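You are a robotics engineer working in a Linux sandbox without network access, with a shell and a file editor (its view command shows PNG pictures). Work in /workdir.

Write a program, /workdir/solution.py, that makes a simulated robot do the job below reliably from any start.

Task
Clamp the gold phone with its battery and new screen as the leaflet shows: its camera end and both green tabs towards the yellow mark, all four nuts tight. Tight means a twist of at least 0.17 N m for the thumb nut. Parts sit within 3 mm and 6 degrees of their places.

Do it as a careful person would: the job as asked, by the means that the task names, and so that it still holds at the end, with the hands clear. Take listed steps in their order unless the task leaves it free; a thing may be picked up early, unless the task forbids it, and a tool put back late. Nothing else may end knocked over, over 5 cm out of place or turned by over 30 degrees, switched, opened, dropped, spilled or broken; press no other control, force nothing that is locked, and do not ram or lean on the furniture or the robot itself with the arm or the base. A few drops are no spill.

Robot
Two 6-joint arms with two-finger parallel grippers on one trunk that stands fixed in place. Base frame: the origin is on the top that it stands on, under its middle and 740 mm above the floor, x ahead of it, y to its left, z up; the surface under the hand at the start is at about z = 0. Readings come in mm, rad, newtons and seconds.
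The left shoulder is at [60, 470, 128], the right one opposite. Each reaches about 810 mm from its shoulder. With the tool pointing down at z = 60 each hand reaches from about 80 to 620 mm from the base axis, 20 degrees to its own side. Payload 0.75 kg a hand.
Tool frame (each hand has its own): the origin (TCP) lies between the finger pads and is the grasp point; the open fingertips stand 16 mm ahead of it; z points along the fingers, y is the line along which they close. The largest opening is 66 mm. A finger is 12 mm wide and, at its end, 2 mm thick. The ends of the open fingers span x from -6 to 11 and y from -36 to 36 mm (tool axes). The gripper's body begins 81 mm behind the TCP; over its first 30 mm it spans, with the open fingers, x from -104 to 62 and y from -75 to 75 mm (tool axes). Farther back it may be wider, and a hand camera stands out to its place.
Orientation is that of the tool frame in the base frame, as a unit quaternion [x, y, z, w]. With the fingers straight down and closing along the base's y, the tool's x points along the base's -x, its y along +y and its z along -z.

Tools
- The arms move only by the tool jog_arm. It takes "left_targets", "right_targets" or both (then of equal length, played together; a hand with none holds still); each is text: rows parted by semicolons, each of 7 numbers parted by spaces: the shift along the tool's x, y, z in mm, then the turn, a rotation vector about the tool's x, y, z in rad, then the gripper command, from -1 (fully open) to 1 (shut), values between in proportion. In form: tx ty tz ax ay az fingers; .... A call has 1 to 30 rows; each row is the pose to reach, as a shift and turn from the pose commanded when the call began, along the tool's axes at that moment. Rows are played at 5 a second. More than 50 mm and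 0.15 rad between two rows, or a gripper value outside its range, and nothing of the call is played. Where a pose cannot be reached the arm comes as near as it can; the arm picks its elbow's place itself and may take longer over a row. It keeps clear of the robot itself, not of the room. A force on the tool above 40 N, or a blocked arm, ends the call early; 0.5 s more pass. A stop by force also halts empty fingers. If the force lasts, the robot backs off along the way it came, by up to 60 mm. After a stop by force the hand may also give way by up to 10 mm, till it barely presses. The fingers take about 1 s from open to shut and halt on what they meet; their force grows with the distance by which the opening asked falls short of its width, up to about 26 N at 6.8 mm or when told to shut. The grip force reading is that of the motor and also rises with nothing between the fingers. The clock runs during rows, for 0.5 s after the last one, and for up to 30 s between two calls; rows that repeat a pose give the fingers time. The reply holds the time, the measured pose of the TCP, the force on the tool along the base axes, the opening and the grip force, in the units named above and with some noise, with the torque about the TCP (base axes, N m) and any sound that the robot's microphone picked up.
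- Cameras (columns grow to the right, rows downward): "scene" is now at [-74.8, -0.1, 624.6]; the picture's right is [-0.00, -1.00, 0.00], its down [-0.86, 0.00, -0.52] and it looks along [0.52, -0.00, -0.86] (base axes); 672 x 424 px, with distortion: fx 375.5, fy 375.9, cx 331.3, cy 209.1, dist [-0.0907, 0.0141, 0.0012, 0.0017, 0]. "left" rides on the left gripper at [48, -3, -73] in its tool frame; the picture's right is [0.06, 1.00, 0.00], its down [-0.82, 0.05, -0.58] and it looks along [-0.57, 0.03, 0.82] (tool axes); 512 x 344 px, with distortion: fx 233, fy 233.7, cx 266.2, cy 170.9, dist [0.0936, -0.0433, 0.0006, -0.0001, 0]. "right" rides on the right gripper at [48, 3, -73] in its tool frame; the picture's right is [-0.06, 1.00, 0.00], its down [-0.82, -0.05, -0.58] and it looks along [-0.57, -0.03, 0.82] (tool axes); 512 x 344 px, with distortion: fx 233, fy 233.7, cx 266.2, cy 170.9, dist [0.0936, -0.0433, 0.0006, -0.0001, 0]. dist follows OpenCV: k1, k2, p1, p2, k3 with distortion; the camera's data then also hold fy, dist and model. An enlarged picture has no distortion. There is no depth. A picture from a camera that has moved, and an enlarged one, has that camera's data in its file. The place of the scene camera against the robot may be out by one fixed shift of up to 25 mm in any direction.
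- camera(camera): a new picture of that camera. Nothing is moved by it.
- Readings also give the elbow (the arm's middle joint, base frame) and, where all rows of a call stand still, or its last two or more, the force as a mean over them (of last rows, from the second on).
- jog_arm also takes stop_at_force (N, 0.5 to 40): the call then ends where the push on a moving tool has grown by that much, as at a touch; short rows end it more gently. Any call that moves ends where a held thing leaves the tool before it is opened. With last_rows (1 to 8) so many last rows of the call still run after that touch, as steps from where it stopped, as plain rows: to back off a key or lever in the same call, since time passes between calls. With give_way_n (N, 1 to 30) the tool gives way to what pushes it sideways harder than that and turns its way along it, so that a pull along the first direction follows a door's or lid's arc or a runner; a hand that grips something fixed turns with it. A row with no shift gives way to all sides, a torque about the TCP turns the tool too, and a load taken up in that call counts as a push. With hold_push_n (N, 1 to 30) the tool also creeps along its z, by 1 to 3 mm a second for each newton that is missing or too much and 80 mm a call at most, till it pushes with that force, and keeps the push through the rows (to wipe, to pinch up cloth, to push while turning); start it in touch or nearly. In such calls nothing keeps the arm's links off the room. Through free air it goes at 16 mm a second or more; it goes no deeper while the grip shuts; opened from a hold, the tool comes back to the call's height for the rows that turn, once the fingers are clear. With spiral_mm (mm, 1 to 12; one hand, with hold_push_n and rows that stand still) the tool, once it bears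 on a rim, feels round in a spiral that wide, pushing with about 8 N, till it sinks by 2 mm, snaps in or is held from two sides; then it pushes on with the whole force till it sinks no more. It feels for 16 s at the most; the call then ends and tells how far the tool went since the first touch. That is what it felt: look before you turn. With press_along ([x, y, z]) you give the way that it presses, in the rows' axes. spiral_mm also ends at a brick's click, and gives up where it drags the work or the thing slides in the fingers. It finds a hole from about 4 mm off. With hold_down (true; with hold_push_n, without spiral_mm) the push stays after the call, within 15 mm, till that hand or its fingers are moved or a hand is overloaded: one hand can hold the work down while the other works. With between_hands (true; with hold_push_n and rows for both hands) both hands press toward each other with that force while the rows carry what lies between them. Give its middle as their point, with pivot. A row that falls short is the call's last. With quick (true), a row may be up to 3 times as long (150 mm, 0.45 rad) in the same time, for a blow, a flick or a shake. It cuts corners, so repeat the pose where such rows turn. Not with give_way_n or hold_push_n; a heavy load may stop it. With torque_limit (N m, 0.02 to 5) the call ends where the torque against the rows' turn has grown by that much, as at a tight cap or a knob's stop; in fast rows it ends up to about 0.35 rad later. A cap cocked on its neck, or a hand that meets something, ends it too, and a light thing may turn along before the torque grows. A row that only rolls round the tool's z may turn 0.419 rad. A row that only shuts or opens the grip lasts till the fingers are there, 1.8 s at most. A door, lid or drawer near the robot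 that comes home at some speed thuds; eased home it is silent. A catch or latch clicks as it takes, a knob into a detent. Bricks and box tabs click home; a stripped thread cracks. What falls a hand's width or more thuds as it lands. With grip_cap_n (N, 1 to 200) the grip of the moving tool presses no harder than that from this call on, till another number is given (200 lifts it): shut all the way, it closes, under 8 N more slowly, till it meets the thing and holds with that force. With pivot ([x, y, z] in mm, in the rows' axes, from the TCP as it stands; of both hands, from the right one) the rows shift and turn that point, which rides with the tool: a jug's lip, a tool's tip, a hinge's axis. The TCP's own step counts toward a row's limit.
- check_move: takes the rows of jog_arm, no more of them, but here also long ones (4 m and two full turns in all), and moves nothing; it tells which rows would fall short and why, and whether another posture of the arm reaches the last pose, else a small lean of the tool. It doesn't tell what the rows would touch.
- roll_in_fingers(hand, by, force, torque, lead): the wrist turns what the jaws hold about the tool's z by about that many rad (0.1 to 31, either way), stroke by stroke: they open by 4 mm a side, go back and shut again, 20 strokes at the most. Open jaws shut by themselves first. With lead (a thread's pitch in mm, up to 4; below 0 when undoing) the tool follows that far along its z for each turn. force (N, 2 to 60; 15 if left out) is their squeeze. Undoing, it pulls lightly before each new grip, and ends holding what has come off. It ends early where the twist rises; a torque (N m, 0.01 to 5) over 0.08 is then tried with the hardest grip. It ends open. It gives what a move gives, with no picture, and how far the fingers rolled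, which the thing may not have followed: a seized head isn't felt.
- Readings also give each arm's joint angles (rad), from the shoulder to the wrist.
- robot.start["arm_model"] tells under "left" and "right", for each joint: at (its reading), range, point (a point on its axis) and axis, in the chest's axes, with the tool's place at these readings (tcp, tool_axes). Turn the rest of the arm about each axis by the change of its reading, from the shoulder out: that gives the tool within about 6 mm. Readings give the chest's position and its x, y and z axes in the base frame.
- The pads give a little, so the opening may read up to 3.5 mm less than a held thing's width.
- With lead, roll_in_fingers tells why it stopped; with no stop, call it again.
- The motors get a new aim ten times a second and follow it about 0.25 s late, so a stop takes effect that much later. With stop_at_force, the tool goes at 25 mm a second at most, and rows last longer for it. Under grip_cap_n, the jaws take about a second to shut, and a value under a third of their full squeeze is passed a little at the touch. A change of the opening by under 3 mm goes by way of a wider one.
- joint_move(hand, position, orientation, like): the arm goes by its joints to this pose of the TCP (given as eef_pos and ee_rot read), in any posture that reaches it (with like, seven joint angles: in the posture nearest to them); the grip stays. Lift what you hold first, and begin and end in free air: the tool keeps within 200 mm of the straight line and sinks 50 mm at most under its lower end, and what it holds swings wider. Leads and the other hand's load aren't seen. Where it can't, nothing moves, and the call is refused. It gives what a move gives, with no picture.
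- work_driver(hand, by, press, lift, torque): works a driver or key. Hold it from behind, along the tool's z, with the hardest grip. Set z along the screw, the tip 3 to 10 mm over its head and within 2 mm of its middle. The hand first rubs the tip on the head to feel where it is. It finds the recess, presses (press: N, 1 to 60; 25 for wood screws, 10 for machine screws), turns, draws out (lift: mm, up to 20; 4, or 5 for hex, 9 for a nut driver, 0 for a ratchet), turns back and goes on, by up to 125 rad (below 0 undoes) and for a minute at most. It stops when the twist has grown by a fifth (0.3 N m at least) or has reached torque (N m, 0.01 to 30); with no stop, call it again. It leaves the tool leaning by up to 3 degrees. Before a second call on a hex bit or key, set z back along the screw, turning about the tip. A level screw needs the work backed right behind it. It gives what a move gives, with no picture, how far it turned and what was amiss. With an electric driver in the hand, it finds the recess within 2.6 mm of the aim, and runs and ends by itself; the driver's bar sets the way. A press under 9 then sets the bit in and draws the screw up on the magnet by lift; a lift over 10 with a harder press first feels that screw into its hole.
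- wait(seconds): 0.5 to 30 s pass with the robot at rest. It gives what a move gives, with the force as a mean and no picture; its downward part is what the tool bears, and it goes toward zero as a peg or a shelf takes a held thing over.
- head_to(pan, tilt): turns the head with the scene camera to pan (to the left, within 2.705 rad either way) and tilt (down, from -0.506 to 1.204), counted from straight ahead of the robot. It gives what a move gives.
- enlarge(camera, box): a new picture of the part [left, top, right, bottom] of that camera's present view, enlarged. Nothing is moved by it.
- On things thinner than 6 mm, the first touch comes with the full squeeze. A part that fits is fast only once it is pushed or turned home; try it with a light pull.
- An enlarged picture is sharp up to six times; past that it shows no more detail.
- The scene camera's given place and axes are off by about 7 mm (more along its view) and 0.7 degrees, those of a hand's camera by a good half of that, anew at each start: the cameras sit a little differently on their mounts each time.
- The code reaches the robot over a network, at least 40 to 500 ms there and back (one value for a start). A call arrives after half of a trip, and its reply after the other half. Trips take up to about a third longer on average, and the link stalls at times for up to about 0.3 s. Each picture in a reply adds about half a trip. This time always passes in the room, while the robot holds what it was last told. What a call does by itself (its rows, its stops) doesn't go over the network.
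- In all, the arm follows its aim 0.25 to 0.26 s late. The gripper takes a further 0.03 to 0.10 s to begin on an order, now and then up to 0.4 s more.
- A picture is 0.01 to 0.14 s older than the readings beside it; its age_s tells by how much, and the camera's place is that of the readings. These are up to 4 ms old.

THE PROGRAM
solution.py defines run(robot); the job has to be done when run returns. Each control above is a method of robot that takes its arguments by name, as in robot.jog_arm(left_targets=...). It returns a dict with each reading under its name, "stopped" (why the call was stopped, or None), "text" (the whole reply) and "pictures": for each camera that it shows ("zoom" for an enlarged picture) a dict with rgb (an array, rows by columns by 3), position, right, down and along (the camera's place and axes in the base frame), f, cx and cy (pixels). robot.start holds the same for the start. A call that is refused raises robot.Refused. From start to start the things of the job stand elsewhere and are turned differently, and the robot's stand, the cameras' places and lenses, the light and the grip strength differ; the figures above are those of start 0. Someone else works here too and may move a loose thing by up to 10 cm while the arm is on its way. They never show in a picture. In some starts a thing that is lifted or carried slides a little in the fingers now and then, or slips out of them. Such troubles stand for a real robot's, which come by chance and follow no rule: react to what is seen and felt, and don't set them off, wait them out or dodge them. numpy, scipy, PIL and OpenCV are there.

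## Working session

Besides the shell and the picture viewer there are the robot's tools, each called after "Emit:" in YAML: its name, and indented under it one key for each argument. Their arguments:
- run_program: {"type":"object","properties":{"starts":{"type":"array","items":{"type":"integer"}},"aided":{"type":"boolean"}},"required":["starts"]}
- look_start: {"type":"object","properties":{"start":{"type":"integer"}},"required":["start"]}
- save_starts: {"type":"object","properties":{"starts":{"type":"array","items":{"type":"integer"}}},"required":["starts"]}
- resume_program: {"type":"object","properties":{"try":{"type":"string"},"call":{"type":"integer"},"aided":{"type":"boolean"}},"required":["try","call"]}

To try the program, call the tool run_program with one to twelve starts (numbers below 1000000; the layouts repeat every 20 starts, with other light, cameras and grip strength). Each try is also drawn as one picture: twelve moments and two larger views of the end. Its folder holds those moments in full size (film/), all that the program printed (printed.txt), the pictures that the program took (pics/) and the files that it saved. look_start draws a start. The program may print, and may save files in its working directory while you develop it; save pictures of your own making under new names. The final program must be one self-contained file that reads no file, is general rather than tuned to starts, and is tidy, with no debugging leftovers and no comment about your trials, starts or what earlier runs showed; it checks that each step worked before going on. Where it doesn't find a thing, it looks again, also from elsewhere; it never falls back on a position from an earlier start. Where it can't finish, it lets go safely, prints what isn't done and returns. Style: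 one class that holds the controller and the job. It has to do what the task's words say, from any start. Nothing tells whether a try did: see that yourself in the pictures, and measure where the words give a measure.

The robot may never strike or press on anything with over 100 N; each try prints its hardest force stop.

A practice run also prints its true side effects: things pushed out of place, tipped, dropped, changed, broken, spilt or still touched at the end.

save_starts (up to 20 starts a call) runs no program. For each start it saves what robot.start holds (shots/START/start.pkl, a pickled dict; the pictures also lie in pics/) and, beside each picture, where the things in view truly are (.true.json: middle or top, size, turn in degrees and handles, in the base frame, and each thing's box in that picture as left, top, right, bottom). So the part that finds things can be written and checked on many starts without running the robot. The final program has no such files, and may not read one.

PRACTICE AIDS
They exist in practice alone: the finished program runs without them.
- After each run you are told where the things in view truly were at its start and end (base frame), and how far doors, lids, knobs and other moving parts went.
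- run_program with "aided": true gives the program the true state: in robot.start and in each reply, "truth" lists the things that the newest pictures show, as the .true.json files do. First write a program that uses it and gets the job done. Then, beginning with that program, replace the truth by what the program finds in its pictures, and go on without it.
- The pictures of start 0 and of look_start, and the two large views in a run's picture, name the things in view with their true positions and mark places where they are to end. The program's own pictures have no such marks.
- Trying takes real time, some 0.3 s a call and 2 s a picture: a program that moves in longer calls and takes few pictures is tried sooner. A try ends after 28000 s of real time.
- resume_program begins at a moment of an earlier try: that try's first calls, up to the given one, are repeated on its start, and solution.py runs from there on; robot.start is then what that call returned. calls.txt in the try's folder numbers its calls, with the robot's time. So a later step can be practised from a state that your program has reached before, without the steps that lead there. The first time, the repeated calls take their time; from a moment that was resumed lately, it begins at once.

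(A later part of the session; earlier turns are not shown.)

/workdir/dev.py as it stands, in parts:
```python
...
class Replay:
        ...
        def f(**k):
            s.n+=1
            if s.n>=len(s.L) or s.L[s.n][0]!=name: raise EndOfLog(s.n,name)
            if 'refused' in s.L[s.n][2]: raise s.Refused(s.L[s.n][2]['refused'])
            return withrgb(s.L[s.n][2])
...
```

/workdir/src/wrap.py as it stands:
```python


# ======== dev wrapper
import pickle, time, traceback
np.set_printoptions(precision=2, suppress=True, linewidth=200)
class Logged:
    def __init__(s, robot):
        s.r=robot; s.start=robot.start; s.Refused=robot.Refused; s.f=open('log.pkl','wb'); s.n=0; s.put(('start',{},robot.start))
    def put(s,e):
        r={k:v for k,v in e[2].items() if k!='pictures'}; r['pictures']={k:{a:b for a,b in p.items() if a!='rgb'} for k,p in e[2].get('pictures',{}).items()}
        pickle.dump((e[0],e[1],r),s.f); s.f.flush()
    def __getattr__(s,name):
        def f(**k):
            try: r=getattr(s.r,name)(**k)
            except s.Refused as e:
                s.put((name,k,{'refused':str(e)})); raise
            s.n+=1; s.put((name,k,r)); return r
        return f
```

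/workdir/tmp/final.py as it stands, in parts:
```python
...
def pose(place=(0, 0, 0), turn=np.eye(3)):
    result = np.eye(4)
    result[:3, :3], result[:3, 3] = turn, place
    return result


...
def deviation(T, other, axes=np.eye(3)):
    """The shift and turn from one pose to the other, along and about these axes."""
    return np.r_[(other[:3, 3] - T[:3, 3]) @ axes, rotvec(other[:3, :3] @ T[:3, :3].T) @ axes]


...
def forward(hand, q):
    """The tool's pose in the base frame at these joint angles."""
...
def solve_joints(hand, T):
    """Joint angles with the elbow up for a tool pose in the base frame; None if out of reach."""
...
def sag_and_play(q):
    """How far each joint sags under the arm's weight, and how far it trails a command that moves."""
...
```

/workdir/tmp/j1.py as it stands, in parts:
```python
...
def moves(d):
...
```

View /workdir/tmp/a.png

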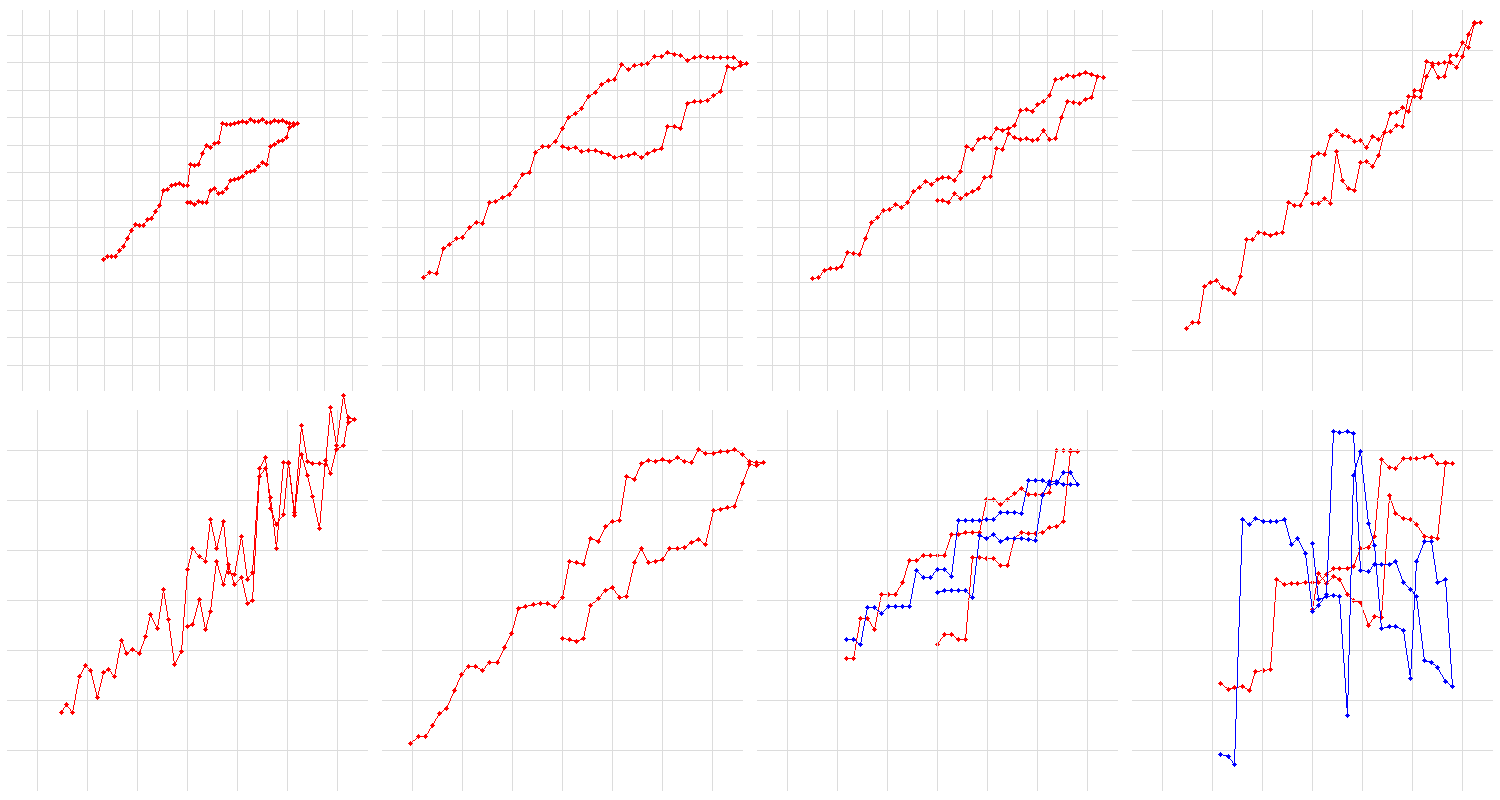

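```bash
cd /workdir && cat > tmp/j4.py <<'E'
__name__='x'; exec(open('tmp/j1.py').read()); np.set_printoptions(precision=2)
M=moves('runs/010_start10')[:78]; h='left'
def test(name,f):
    Q=np.array([solve_joints(h,f(forward(h,m.Q[-1]))) for m in M]); q=np.array([m.q1 for m in M]); e=(q-Q)*1e3
    print(name,np.diff(e,axis=0).std(0))
test('none',lambda T:T)
for g in(1,.5,2): test(f'pos{g}',lambda T:pose(np.round(T[:3,3]/g)*g,T[:3,:3]))
for d in(2,3): test(f'quat{d}',lambda T:pose(T[:3,3],Rotation.from_quat(Rotation.from_matrix(T[:3,:3]).as_quat().round(d)).as_matrix()))
test('both',lambda T:pose(T[:3,3].round(),Rotation.from_quat(Rotation.from_matrix(T[:3,:3]).as_quat().round(3)).as_matrix()))
M=moves('runs/010_start10')[78:112]
for m in M[::1][:22]:
    T=forward(h,m.Q[-1]); print(T[:3,3],deviation(forward(h,M[0].Q[-1]),T)[3:]*1e3,'meas',m.r['left_eef_pos'],(m.q1-M[0].q1)*1e3)
E
python3 tmp/j4.py
```

```text
none [0.92 1.35 1.34 1.32 3.72 1.1 ]
pos1 [1.29 1.71 2.47 1.31 4.05 1.39]
pos0.5 [1.03 1.44 1.58 1.32 3.75 1.25]
pos2 [1.71 2.49 5.27 1.32 4.58 1.7 ]
quat2 [ 2.38  5.11  8.04  5.74 10.74  3.22]
quat3 [0.95 1.5  1.65 1.57 3.94 1.26]
both [1.34 1.79 2.58 1.56 4.22 1.54]
[331.31  78.11 142.22] [0. 0. 0.] meas [335.1, 81.2, 138.5] [0. 0. 0. 0. 0. 0.]
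[331.12  78.14 142.22] [0.18 0.97 0.09] meas [334.4, 81.5, 137.6] [ 0.45  2.13 -0.12  1.08  3.67  0.2 ]
[330.92  78.18 142.22] [0.36 1.94 0.18] meas [333.9, 81.5, 137.1] [1.32 1.91 1.8  1.05 2.65 1.42]
[330.73  78.22 142.21] [0.54 2.91 0.26] meas [333.9, 81.5, 136.9] [1.53 2.56 1.51 0.49 3.3  1.62]
[330.54  78.25 142.21] [0.72 3.88 0.35] meas [333.8, 81.5, 136.7] [1.68 2.72 1.87 0.53 3.07 1.72]
[330.34  78.29 142.21] [0.9  4.85 0.44] meas [332.0, 81.2, 135.4] [1.71 2.74 6.04 8.73 1.56 2.27]
[330.15  78.32 142.2 ] [1.08 5.82 0.53] meas [331.9, 81.2, 135.3] [1.86 2.41 6.94 8.77 0.93 2.36]
[329.96  78.36 142.2 ] [1.26 6.79 0.61] meas [331.8, 81.2, 135.1] [2.14 2.57 7.29 8.6  0.69 1.2 ]
[329.76  78.4  142.2 ] [1.44 7.75 0.7 ] meas [331.7, 81.1, 134.4] [ 2.39  2.92  9.1   8.66 -1.52  1.37]
[329.57  78.43 142.2 ] [1.62 8.72 0.78] meas [331.6, 81.1, 134.3] [ 2.91  3.33  8.86  7.93 -0.7   1.81]
[329.38  78.47 142.19] [1.8  9.69 0.87] meas [331.5, 81.1, 134.2] [ 3.06  3.37  9.11  7.96 -0.8   1.9 ]
[329.18  78.5  142.19] [ 1.98 10.66  0.95] meas [329.7, 83.0, 134.1] [ 2.74  3.26  9.58 10.6  11.46  2.8 ]
[328.99  78.54 142.19] [ 2.16 11.63  1.03] meas [329.8, 82.7, 134.1] [ 2.69  3.13  9.78 11.19  9.63  2.7 ]
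[328.8   78.58 142.19] [ 2.34 12.6   1.12] meas [329.8, 82.2, 134.2] [ 3.34  3.59  8.84 11.12  9.15  1.79]
[328.6   78.61 142.19] [ 2.52 13.57  1.2 ] meas [329.7, 82.2, 134.1] [ 3.49  3.63  9.09 11.15  9.05  1.89]
[328.41  78.65 142.18] [ 2.7  14.54  1.28] meas [329.6, 82.2, 134.1] [ 3.63  3.16  9.89 11.19  8.56  1.99]
[328.22  78.68 142.18] [ 2.88 15.51  1.36] meas [329.7, 82.0, 134.0] [ 3.48  3.3   9.89 11.76  7.35  3.8 ]
[328.02  78.72 142.18] [ 3.06 16.48  1.44] meas [329.6, 82.0, 133.9] [ 3.63  3.33 10.14 11.79  7.25  3.9 ]
[327.83  78.76 142.18] [ 3.24 17.45  1.52] meas [329.5, 82.0, 133.8] [ 3.56  3.36 10.4  12.39  7.15  3.79]
[327.64  78.79 142.18] [ 3.42 18.42  1.6 ] meas [327.7, 82.5, 133.8] [ 3.21  3.53 10.26 19.36 14.68  2.86]
[327.44  78.83 142.18] [ 3.6  19.39  1.68] meas [327.7, 82.4, 133.8] [ 3.31  3.68 10.04 19.39 14.63  2.93]
[327.64  78.79 142.18] [ 3.42 18.42  1.6 ] meas [327.7, 82.3, 133.8] [ 3.42  3.82  9.82 19.42 14.58  3.  ]
```

```bash
cd /workdir && cat > tmp/j4.py <<'E'
__name__='x'; exec(open('tmp/j1.py').read()); np.set_printoptions(precision=1)
A=moves('runs/010_start10'); h='left'
for M in (A[168:168+26],A[8:30]):
  for m in M:
    T=forward(h,m.Q[-1]); print((m.Q[-1]-M[0].Q[-1])[3].round(4),(m.q1-m.Q[-1]-sag_and_play(m.q1)[0])*1e3,deviation(T,forward(h,m.q1))*[1,1,1,1e3,1e3,1e3],m.r['left_wrist_force'],round(m.dt,1))
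  print()
E
python3 tmp/j4.py
```

```text
0.0 [  4.3  17.2 -11.4   0.7   5.6   2.9] [ -3.2  -0.2 -24.1  35.8  30.   -1.5] [8.1, -12.1, 0.3] 0.8
0.0007 [ 4.1 14.2 -6.5  0.2 -0.6  2.8] [ -2.7  -0.5 -23.8  32.7  26.8  -1.4] [7.7, -12.1, 1.0] 0.9
0.0014 [ 4.  13.9 -6.5 -0.5 -1.1  2.7] [ -2.5  -0.5 -23.7  32.7  25.9  -1.2] [7.9, -10.6, 0.6] 0.8
0.0021 [ 4.  13.8 -6.5 -1.2 -1.7  2.7] [ -2.3  -0.5 -23.6  32.5  24.9  -1.1] [8.7, -10.1, 0.6] 0.9
0.0028 [ 4.2 13.2 -5.8 -1.9 -2.5  2.8] [ -2.2  -0.5 -23.5  32.4  23.9  -1. ] [7.6, -10.3, 0.0] 0.8
0.0035 [  4.1   2.3  18.7  -3.3 -15.1   2.7] [ -2.5   0.4 -24.4  34.   23.5  -0.8] [9.0, -11.1, 1.9] 0.8
0.0042 [ 3.8 -3.8 -7.9  2.2  8.2  1.9] [ -3.5   0.1 -12.9  23.2  21.7  -2.4] [-7.6, 7.9, -1.8] 1.0
0.0049 [  3.8  -3.4 -13.4   1.3   9.9   1.9] [ -3.1  -0.1 -11.5  21.1  18.8  -2.2] [-7.8, 8.3, -2.4] 0.9
0.0056 [ 3.4 -0.1 -6.8  1.   2.   1.6] [ -2.5  -0.3 -15.4  22.9  19.9  -2. ] [5.0, -6.0, 0.0] 0.8
0.0063 [ 3.4 -0.8 -2.4 -0.4 -0.9  1.5] [ -2.3  -0.1 -16.3  24.4  19.3  -1.8] [4.6, -4.9, 1.1] 0.9
0.007 [ 3.1  0.9 11.2 -0.9 -9.8  1.3] [ -2.3   0.3 -21.3  29.7  23.   -1.6] [8.8, -10.5, 1.4] 0.8
0.0077 [  3.    0.8  11.3  -1.6 -10.4   1.3] [ -2.1   0.3 -21.3  29.7  22.1  -1.4] [6.9, -9.4, 1.2] 0.8
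0.0084 [  3.    0.8  11.3  -2.3 -11.1   1.3] [ -1.9   0.3 -21.3  29.6  21.2  -1.3] [7.3, -8.2, 1.0] 0.9
0.0091 [  2.9  -0.   12.6  -3.  -12.2   1.2] [ -1.8   0.4 -21.2  29.6  20.2  -1.1] [6.6, -9.0, 1.2] 0.8
0.0098 [  3.2   0.3  21.6  -3.9 -17.7   1.3] [ -1.9   0.6 -24.   33.   21.9  -1.1] [8.8, -11.6, 1.0] 0.8
0.0105 [ 3.2 -4.4 18.  -0.  -6.7  1.9] [ -3.4   1.3 -20.2  32.7  26.5  -1.2] [-3.2, 4.1, -2.4] 0.8
0.0112 [ 2.7 -4.5 14.8  0.6 -5.4  1.1] [ -3.2   1.3 -19.2  30.7  25.8  -1.7] [-4.1, 2.4, -2.4] 0.9
0.0119 [ 2.6 -4.7 14.6 -0.1 -6.   1. ] [ -2.9   1.3 -19.   30.3  24.5  -1.5] [-3.0, 2.9, -1.1] 0.8
0.0126 [  2.8  -3.2  12.2  -1.  -10.8   1.1] [ -2.1   0.3 -19.2  26.6  20.3  -1.4] [6.3, -7.9, 2.5] 0.9
0.0133 [  2.7  -3.4  12.3  -1.8 -11.3   1.1] [ -1.9   0.3 -19.1  26.5  19.4  -1.2] [6.3, -8.4, 1.5] 0.8
0.014 [  2.6  -7.9  35.9  -2.5 -22.7   1.5] [ -2.5   1.4 -23.5  33.   23.7  -0.4] [10.0, -12.4, 1.2] 0.9
0.0133 [  2.4 -10.9  40.8  -0.5 -21.4   0.9] [ -3.3   2.  -23.2  34.2  27.1  -1.2] [-1.3, 1.4, -2.7] 0.8
0.0126 [  2.4 -11.1  38.9   0.2 -19.3   0.9] [ -3.4   2.  -22.5  33.7  27.7  -1.3] [-2.6, 3.1, -2.0] 0.8
0.0119 [  2.8 -11.1  37.9  -0.3 -18.2   1. ] [ -3.6   2.  -22.2  34.1  27.4  -1.5] [-2.3, 2.8, -2.5] 0.8
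0.0112 [  2.4 -11.5  37.6   0.4 -17.3   0.8] [ -3.6   2.1 -21.9  33.9  28.   -1.5] [-2.3, 3.4, -3.0] 0.9
0.0105 [  2.3 -13.6  25.8   1.5 -10.2   0.8] [ -3.4   1.6 -17.1  27.8  24.5  -1.7] [-4.9, 6.5, -1.9] 0.8

0.0 [-4.6 -1.9 -4.5 -1.  -3.3 -5.5] [ 1.6  1.9 -9.9 16.9 10.4 -1. ] [4.1, -4.6, 1.5] 0.8
0.0006 [-5.1 -3.  -5.4 -1.6 -3.2 -6.1] [ 2.   1.9 -9.1 15.5  8.8 -1.2] [2.4, -3.0, 1.6] 0.8
0.0012 [-5.1 -4.  -1.3 -2.7 -6.4 -3.5] [ 1.9  2.4 -9.9 16.1  7.9  1.2] [2.7, -3.3, 1.0] 1.0
0.0018 [-4.4 -4.8 -2.6 -2.2 -6.7 -2.7] [ 1.8  1.8 -9.1 13.9  6.9  1.3] [2.2, -2.9, 1.6] 0.9
0.0024 [-4.9 -6.6 -0.7 -0.4  5.1 -4.9] [ 0.1  4.1 -8.7 22.6 15.1 -0.1] [-2.9, 6.0, -1.0] 0.9
0.003 [-5.4 -7.1 -2.6 -0.9  5.4 -5.5] [ 0.6  3.9 -7.9 21.1 13.4 -0.3] [-2.6, 4.3, -1.8] 0.8
0.0036 [-5.8 -7.9 -4.  -1.   1.9 -6.1] [ 1.3  3.2 -7.2 16.5 10.2 -0.4] [-1.7, 1.9, 1.1] 0.8
0.0042 [-5.8 -8.6 -4.9 -1.7 -3.9 -5.7] [ 2.2  2.2 -6.6 10.8  5.5 -0.1] [0.2, -0.2, 1.3] 0.9
0.0048 [-6.3 -5.9 -6.4  0.7  4.2 -6.3] [ 1.3  3.  -7.4 17.1 12.7  0. ] [-3.2, 5.0, -0.7] 0.8
0.0054 [-6.8 -7.  -7.2  0.1  3.5 -6.9] [ 1.8  3.  -6.6 15.2 10.7 -0.1] [-2.1, 2.9, 0.8] 0.8
0.006 [-6.9 -8.6 -6.7 -0.6 -2.3 -7.2] [ 2.6  2.2 -6.   9.8  6.2 -0.4] [0.5, 0.8, 1.3] 0.9
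0.0066 [-6.9 -5.3 -9.4  1.   3.2 -7.7] [ 2.   2.4 -6.8 14.1 11.  -0.7] [-1.3, 2.9, 0.8] 0.8
0.0072 [ -8.   -6.3 -10.2   1.4   0.4  -8.8] [ 2.8  2.  -6.1 10.   8.9 -0.5] [2.0, -0.4, 1.7] 0.9
0.0078 [-5.4 -7.5 -7.5 -0.3 -2.2 -6.2] [ 2.   1.7 -6.3 10.1  6.7 -0.8] [2.2, -2.0, 2.1] 0.8
0.0084 [-5.8 -8.4 -5.7 -0.8 -6.  -6.7] [ 2.4  1.6 -6.4  8.   4.7 -1. ] [1.2, -1.7, 1.9] 0.8
0.009 [-6.  -8.6 -7.   0.6  0.1 -7.3] [ 1.7  2.2 -5.9 10.9  8.5 -1.2] [-0.8, 2.1, 0.7] 0.9
0.0096 [-6.5 -9.1 -8.1  0.1 -1.8 -7.9] [ 2.4  1.9 -5.3  8.2  6.1 -1.3] [0.2, 0.1, 1.0] 0.8
0.0102 [-6.6 -5.9 -8.5  0.7  0.1 -6.3] [ 2.2  2.1 -6.7 11.9  9.2  0.4] [-1.0, 1.9, 0.6] 0.9
0.0108 [-5.6 -7.4 -9.3 -0.3 -0.1 -5.2] [ 2.1  1.7 -5.8 10.4  6.9  0.3] [-1.0, 1.5, 1.2] 0.9
0.0114 [-5.9 -8.1 -6.4  1.5  2.  -5.9] [ 1.3  2.6 -6.3 13.  10.8  0.2] [-0.3, 3.7, -0.3] 0.8
0.012 [-6.3 -8.9 -7.7  1.   1.2 -6.4] [ 1.8  2.3 -5.5 10.8  8.8  0. ] [0.2, 0.3, 1.4] 0.8
0.0114 [-5.6 -7.4 -6.5  1.6  1.6 -5.7] [ 1.2  2.4 -6.5 13.  10.9  0.1] [-0.7, 2.5, 1.4] 0.8
```

```bash
cd /workdir; ls; ls src tmp runs | head -100; wc -l src/*.py; cat build.sh; cat src/a_core.py
```

```text
build.sh
dev.py
exp_head.py
mont.py
pics
runs
shots
solution.py
src
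start0
tmp
vis0.py
runs:
002_start1
003_start5
004_start5
005_start5
006_start5
007_start0
007_start1
007_start2
007_start3
008_start3
009_start0
009_start1
009_start2
009_start3
009_start4
009_start5
009_start6
009_start7
009_start8
009_start9
010_start10

src:
a_core.py
b_shapes.py
d_pictures.py
e_control.py
exp1.py
exp2.py
wrap.py

tmp:
a.png
b.png
cal.py
cal2.py
cal3.py
cal4.py
cal5.py
cal6.py
final.py
g.py
geo.pkl
geo.py
h.py
j1.py
j2.py
j3.py
j4.py
k.py
left.png
m.py
m0.png
m12.png
m18.png
m2.py
m6.png
obs.pkl
parts.py
pnp.pkl
pnp.py
right.png
t.py
t1.py
x5.pkl
  162 src/a_core.py
  164 src/b_shapes.py
  196 src/d_pictures.py
  294 src/e_control.py
   20 src/exp1.py
   20 src/exp2.py
   18 src/wrap.py
  874 total
#!/bin/bash
cd /workdir; cat src/[a-h]_*.py > tmp/final.py
if [ $# = 0 ]; then cp tmp/final.py solution.py; else cat tmp/final.py src/wrap.py "$@" > solution.py; fi
python3 -c "compile(open('solution.py').read(),'solution.py','exec')"
"""Assemble the screen clamp round the gold phone, step by step as its leaflet shows.

Lengths are in mm and angles in rad. Poses are 4x4 matrices in the work frame: its origin is on
the table under the middle of the clamp, y points to the yellow mark and z up. Things are located
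by fitting their edges to pictures; the same fits on the clamp calibrate the arms.
"""
from functools import lru_cache, partial
from itertools import product
from types import SimpleNamespace as Record

import cv2
import numpy as np
from scipy.optimize import least_squares
from scipy.spatial import ConvexHull
from scipy.spatial.transform import Rotation

# ---------------------------------------------------------------- poses

DEG = np.pi / 180
UP = np.array([0.0, 0.0, 1.0])


def rot_x(a):
    c, s = np.cos(a), np.sin(a)
    return np.array([[1, 0, 0], [0, c, -s], [0, s, c]])


def rot_y(a):
    c, s = np.cos(a), np.sin(a)
    return np.array([[c, 0, s], [0, 1, 0], [-s, 0, c]])


def rot_z(a):
    c, s = np.cos(a), np.sin(a)
    return np.array([[c, -s, 0], [s, c, 0], [0, 0, 1]])


def rot(vector):
    return Rotation.from_rotvec(vector).as_matrix()


def rotvec(matrix):
    return Rotation.from_matrix(matrix).as_rotvec()


def pose(place=(0, 0, 0), turn=np.eye(3)):
    result = np.eye(4)
    result[:3, :3], result[:3, 3] = turn, place
    return result


def inverse(T):
    return pose(-T[:3, :3].T @ T[:3, 3], T[:3, :3].T)


def apply(T, points):
    return np.asarray(points, float) @ T[:3, :3].T + T[:3, 3]


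def twist(x):
    return pose(x[:3], rot(x[3:]))


def untwist(T):
    return np.r_[T[:3, 3], rotvec(T[:3, :3])]


def deviation(T, other, axes=np.eye(3)):
    """The shift and turn from one pose to the other, along and about these axes."""
    return np.r_[(other[:3, 3] - T[:3, 3]) @ axes, rotvec(other[:3, :3] @ T[:3, :3].T) @ axes]


def displaced(T, change, axes=np.eye(3)):
    return pose(T[:3, 3] + axes @ change[:3], rot(axes @ change[3:]) @ T[:3, :3])


def raised(T, height):
    return pose((0, 0, height)) @ T


def backed(T, distance):
    return T @ pose((0, 0, -distance))


def unit(vector):
    return vector / (np.linalg.norm(vector, axis=-1, keepdims=True) + 1e-12)


def angle_between(a, b):
    return np.arccos(np.clip(unit(a) @ unit(b), -1, 1))


def swing(a, b):
    """The smallest rotation that takes direction a to direction b."""
    return rot(unit(np.cross(a, b)) * angle_between(a, b))


def pointing_down(yaw=0.0, lean=0.0):
    """A tool orientation, leaning about the line along which the fingers close."""
    return rot_z(yaw) @ rot_y(lean + np.pi)


def turns(count):
    return [rot_z(2 * np.pi * k / count) for k in range(count)]


# ---------------------------------------------------------------- the arms

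HANDS = ("left", "right")
SIDE = {"left": -1, "right": 1}
SHOULDER = {"left": np.array([60.0, 470.0, 128.0]), "right": np.array([60.0, -470.0, 128.0])}
UPPER_ARM, FOREARM, HAND_LENGTH = np.array([59.55, 0.0, 300.0]), 300.0, 199.8
ELBOW_STRAIGHT = np.arctan2(UPPER_ARM[0], UPPER_ARM[2])
JOINT_LOW = np.array([-2.9, -1.7, ELBOW_STRAIGHT + 0.13, -2.0, 0.25, -2.9])
JOINT_HIGH = np.array([2.9, 1.15, 2.95, 2.0, 2.12, 2.9])
TIP, MAX_GAP = 16.0, 66.0
CAMERA_MOUNT = {"left": pose((47.7, -2.9, -73.0), rot((-0.4905, -0.4615, 1.4596))),
                "right": pose((47.7, 2.8, -73.8), rot((-0.4692, -0.4980, 1.5743)))}


def forward(hand, q):
    """The tool's pose in the base frame at these joint angles."""
    s = SIDE[hand]
    upper = rot_z(s * q[0]) @ rot_y(q[1])
    fore = upper @ rot_y(q[2])
    tool = fore @ rot_z(s * q[3]) @ rot_y(q[4]) @ rot_z(s * q[5])
    return pose(SHOULDER[hand] + upper @ UPPER_ARM + fore[:, 2] * FOREARM + tool[:, 2] * HAND_LENGTH, tool)


def solve_joints(hand, T):
    """Joint angles with the elbow up for a tool pose in the base frame; None if out of reach."""
    s = SIDE[hand]
    wrist = T[:3, 3] - T[:3, 2] * HAND_LENGTH - SHOULDER[hand]
    upper = np.linalg.norm(UPPER_ARM)
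    cosine = (wrist @ wrist - upper ** 2 - FOREARM ** 2) / (2 * upper * FOREARM)
    if abs(cosine) > 1:
        return None
    bend, heading = np.arccos(cosine), np.arctan2(wrist[1], wrist[0])
    shoulder = (np.arctan2(np.hypot(*wrist[:2]), wrist[2]) - ELBOW_STRAIGHT
                - np.arctan2(FOREARM * np.sin(bend), upper + FOREARM * cosine))
    elbow = bend + ELBOW_STRAIGHT
    M = (rot_z(heading) @ rot_y(shoulder + elbow)).T @ T[:3, :3]
    return np.array([s * heading, shoulder, elbow, s * np.arctan2(M[1, 2], M[0, 2]),
                     np.arccos(np.clip(M[2, 2], -1, 1)), s * np.arctan2(M[2, 1], -M[2, 0])])


def within_reach(hand, T, reach=598.0):
    """The pose, drawn level towards the shoulder as far as it takes to reach it."""
    wrist = T[:3, 3] - T[:3, 2] * HAND_LENGTH - SHOULDER[hand]
    excess = np.hypot(*wrist[:2]) - np.sqrt(max(reach ** 2 - wrist[2] ** 2, 0))
    return pose(-max(excess, 0) * unit(wrist * (1, 1, 0))) @ T


def sag_and_play(q):
    """How far each joint sags under the arm's weight, and how far it trails a command that moves."""
    pitch = q[1] + q[2]
    elbow = 3.67 * np.sin(pitch) + 0.8 * (np.sin(pitch) * np.cos(q[4]) + np.cos(pitch) * np.sin(q[4]) * np.cos(q[3]))
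    shoulder = elbow + 6.78 * np.sin(q[1] + ELBOW_STRAIGHT)
    return (np.array([0, 2.55 * shoulder, 2.8 * elbow, 0, 0, 0]) * 1e-3,
            np.array([6, 3 + 1.3 * abs(shoulder), 9.5, 4, 3, 7]) * 1e-3)
```

```bash
cd /workdir; cat src/b_shapes.py
```

```text
# ---------------------------------------------------------------- shapes
# An edge sample is a row: point, tangent, the normals of its two faces (the second one points
# out of the outline) and its polarity (1: brighter inside the outline, -1: darker, 0: either).
# A solid is convex: rows of face normal and offset, negative inside.

def rectangle(a, b, radius=0.0, centre=(0, 0)):
    steps = np.linspace(0, 1, 4) if radius else [0]
    return np.array([(sx * (a - radius) + radius * np.cos((k + t) * np.pi / 2),
                      sy * (b - radius) + radius * np.sin((k + t) * np.pi / 2))
                     for k, (sx, sy) in enumerate(((1, 1), (-1, 1), (-1, -1), (1, -1)))
                     for t in steps]) + centre


def circle(radius, centre=(0, 0), count=24):
    t = np.arange(count) * 2 * np.pi / count
    return radius / np.cos(np.pi / count) * np.c_[np.cos(t), np.sin(t)] + centre


def line(a, b, face, outward, step, polarity=0):
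    a, b = np.array(a, float), np.array(b, float)
    count = max(1, round(np.linalg.norm(b - a) / step))
    return [[*(a + (b - a) * (i + 0.5) / count), *unit(b - a), *face, *outward, polarity]
            for i in range(count)]


def rim(outline, z, up, step=np.inf, polarity=0, flat=False):
    """Edge samples round a level outline: a face's border or, if flat, a pattern on a face."""
    rows = []
    for a, b in zip(outline, np.roll(outline, -1, 0)):
        outward = unit(np.array([b[1] - a[1], a[0] - b[0], 0.0])) * (0.05 if flat else 1)
        rows += line((*a, z), (*b, z), (0, 0, up), outward, step, polarity)
    return rows


def uprights(outline, z0, z1, step):
    rows = []
    for before, corner, after in zip(np.roll(outline, 1, 0), outline, np.roll(outline, -1, 0)):
        faces = [unit(np.array([d[1], -d[0], 0.0])) for d in (corner - before, after - corner)]
        rows += line((*corner, z0), (*corner, z1), *faces, step)
    return rows


def prism(outline, z0, z1):
    return np.array([(*p, z) for p in outline for z in (z0, z1)])


def post(radius, z0, z1, centre=(0, 0)):
    return prism(circle(radius * 0.97, centre, 10), z0, z1)


def block(xs, ys, zs):
    return np.array(list(product(xs, ys, zs)), float)


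def wire_frame(corners, step):
    """Points along the edges of a convex hull."""
    hull = ConvexHull(corners)
    points = [corners]
    for i, k in product(range(len(hull.simplices)), range(3)):
        other = hull.neighbors[i, k]
        if other > i and hull.equations[i, :3] @ hull.equations[other, :3] < 0.999:
            a, b = corners[np.delete(hull.simplices[i], k)]
            points.append(np.linspace(a, b, int(np.linalg.norm(b - a) / step) + 2)[1:-1])
    return np.vstack(points)


def make_shape(lumps, edges=(), tubes=(), spots=(), step=6, **more):
    """lumps: the corners of its convex pieces; tubes: its round walls; spots: marks that tell its
    sides apart, each a point, a plain point on the same face, the face's way up and a colour."""
    points = np.vstack([wire_frame(lump, step) for lump in lumps])
    return Record(solids=[np.unique(ConvexHull(lump).equations.round(5), axis=0) for lump in lumps],
                  points=points, middle=(points.min(0) + points.max(0)) / 2,
                  edges=np.array(edges).reshape(-1, 13), tubes=tubes, spots=spots, **more)


def body(shape, T=np.eye(4)):
    """A shape's room when it stands at this pose."""
    points = apply(T, shape.points)
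    normals = [solid[:, :3] @ T[:3, :3].T for solid in shape.solids]
    return Record(points=points, low=points.min(0), high=points.max(0),
                  solids=[np.c_[n, solid[:, 3] - n @ T[:3, 3]] for n, solid in zip(normals, shape.solids)])


def clearance(moving, others, enough):
    """The least distance between one body and the others, as far as it is less than enough."""
    least = enough
    for other in others:
        if (moving.low < other.high + least).all() and (other.low < moving.high + least).all():
            for a, b in ((moving, other), (other, moving)):
                near = a.points[((a.points > b.low - enough) & (a.points < b.high + enough)).all(1)]
                for solid in b.solids if len(near) else ():
                    least = min(least, (near @ solid[:, :3].T + solid[:, 3]).max(1).min())
    return least


def passage(points, ways, solid, grow=0.0):
    """Where the lines from the points along the ways enter and leave a solid, in lengths of the way."""
    rate = ways @ solid[:, :3].T + 1e-9
    t = (grow - points @ solid[:, :3].T - solid[:, 3]) / rate
    return np.where(rate < 0, t, -np.inf).max(1), np.where(rate > 0, t, np.inf).min(1)


def height_above(points, bodies):
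    """How far the points can sink together before one of them meets the table or a body."""
    least = points[:, 2].min()
    for other in bodies:
        if (points.min(0) < other.high)[:2].all() and (other.low < points.max(0))[:2].all():
            for solid in other.solids:
                enter, leave = passage(points, -UP, solid, -0.5)
                least = min(least, enter[enter < leave].min(initial=np.inf) - 0.5)
    return least


def finger_corner(gap, side, front, outer, height):
    return np.array([8.2 + 0.22 * height if front else -2 - 0.36 * height,
                     side * (gap / 2 + (1.75 + 0.38 * height if outer else 0.2 + 0.1 * height)), TIP - height])


@lru_cache(None)
def fingers(gap):
    lumps, edges = [], []
    for side in (1, -1):
        corner = partial(finger_corner, gap, side)
        lumps.append(np.array([corner(*which) for which in product((0, 1), (0, 1), (0, 77))]))
        lumps.append(block((-32, 36), side * (gap / 2 + np.array([4, 38])), (-81, -50)))
        edges += line(corner(1, 1, 1), corner(1, 1, 22), (1, 0, 0), (0, side, 0.38), 1, -1)
        edges += line(corner(0, 0, 1), corner(0, 0, 22), (0, -side, 0), (-1, 0, 0.36), 1, -1)
        edges += line(corner(0, 0, 0), corner(1, 0, 0), (0, -side, 0), UP, 1, -1)
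    return make_shape(lumps, edges, step=4)


PALM = make_shape([block((-110, 68), (-81, 81), (-111, -75)), block((-123, 68), (-81, 81), (-230, -105)),
                   block((30, 80), (-28, 28), (-110, -58))], step=20)

DARK, GREEN, YELLOW = (-0.58, -0.58, -0.58), (-0.7, 1.0, -0.3), (0.5, 0.5, -1.0)
QUARTERS = ((-1, -1), (1, -1), (1, 1), (-1, 1))
PLATE_TOP, PIN_TOP, COLLAR_TOP, STUD_TOP = 18.0, 30.3, 51.0, 81.1
STUDS = [(52.0 * u, 30.0 * v) for u, v in QUARTERS]


def clamp_shape():
    outline = rectangle(75, 100, 8)
    lumps, tubes = [prism(outline, 8, PLATE_TOP - 0.4)], []
    edges = rim(outline, 17.1, 1, 4, -1) + rim(outline, 7.6, -1, 4, -1)
    edges += rim(rectangle(14.3, 6.3, 0, (0, 89.1)), 18.2, 1, 2, 1, True)
    for stud, (u, v) in zip(STUDS, QUARTERS):
        lumps += [post(7, PLATE_TOP, COLLAR_TOP, stud), post(3, COLLAR_TOP, STUD_TOP - 0.5, stud)]
        tubes += [(*stud, 7, PLATE_TOP, COLLAR_TOP), (*stud, 3, COLLAR_TOP, STUD_TOP - 1)]
        edges += rim(circle(7, stud, 14), COLLAR_TOP, 1) + rim(circle(2, stud, 8), STUD_TOP, 1)
        for pin in ((35 * u, 54.4 * v), (21.4 * u, 67.9 * v)):
            lumps.append(post(2.4, PLATE_TOP, PIN_TOP - 0.5, pin))
            edges += rim(circle(1.6, pin, 8), PIN_TOP, 1, polarity=1)
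    return make_shape(lumps, edges, tubes, [((0, 89, 18.2), (0, -89, 18.2), 1, YELLOW)])


CLAMP = clamp_shape()
BOARD = make_shape([prism(rectangle(150, 425), 0, 8)], rim(rectangle(150, 425), 8, 1, 10, 1), step=10)
LEAFLET_SHEET = rectangle(217, 153, 0, (0, 153))
LEAFLET = make_shape([prism(LEAFLET_SHEET, -6, 0)], rim(LEAFLET_SHEET, 0, 1, 8, 1), step=15)
TRUNK = [make_shape([post(62, 0, 90), post(42, 90, 650)], step=20)] + [
    make_shape([post(115, 0, 25, SHOULDER[hand][:2]), post(85, 25, 190, SHOULDER[hand][:2])], step=20)
    for hand in HANDS]
```

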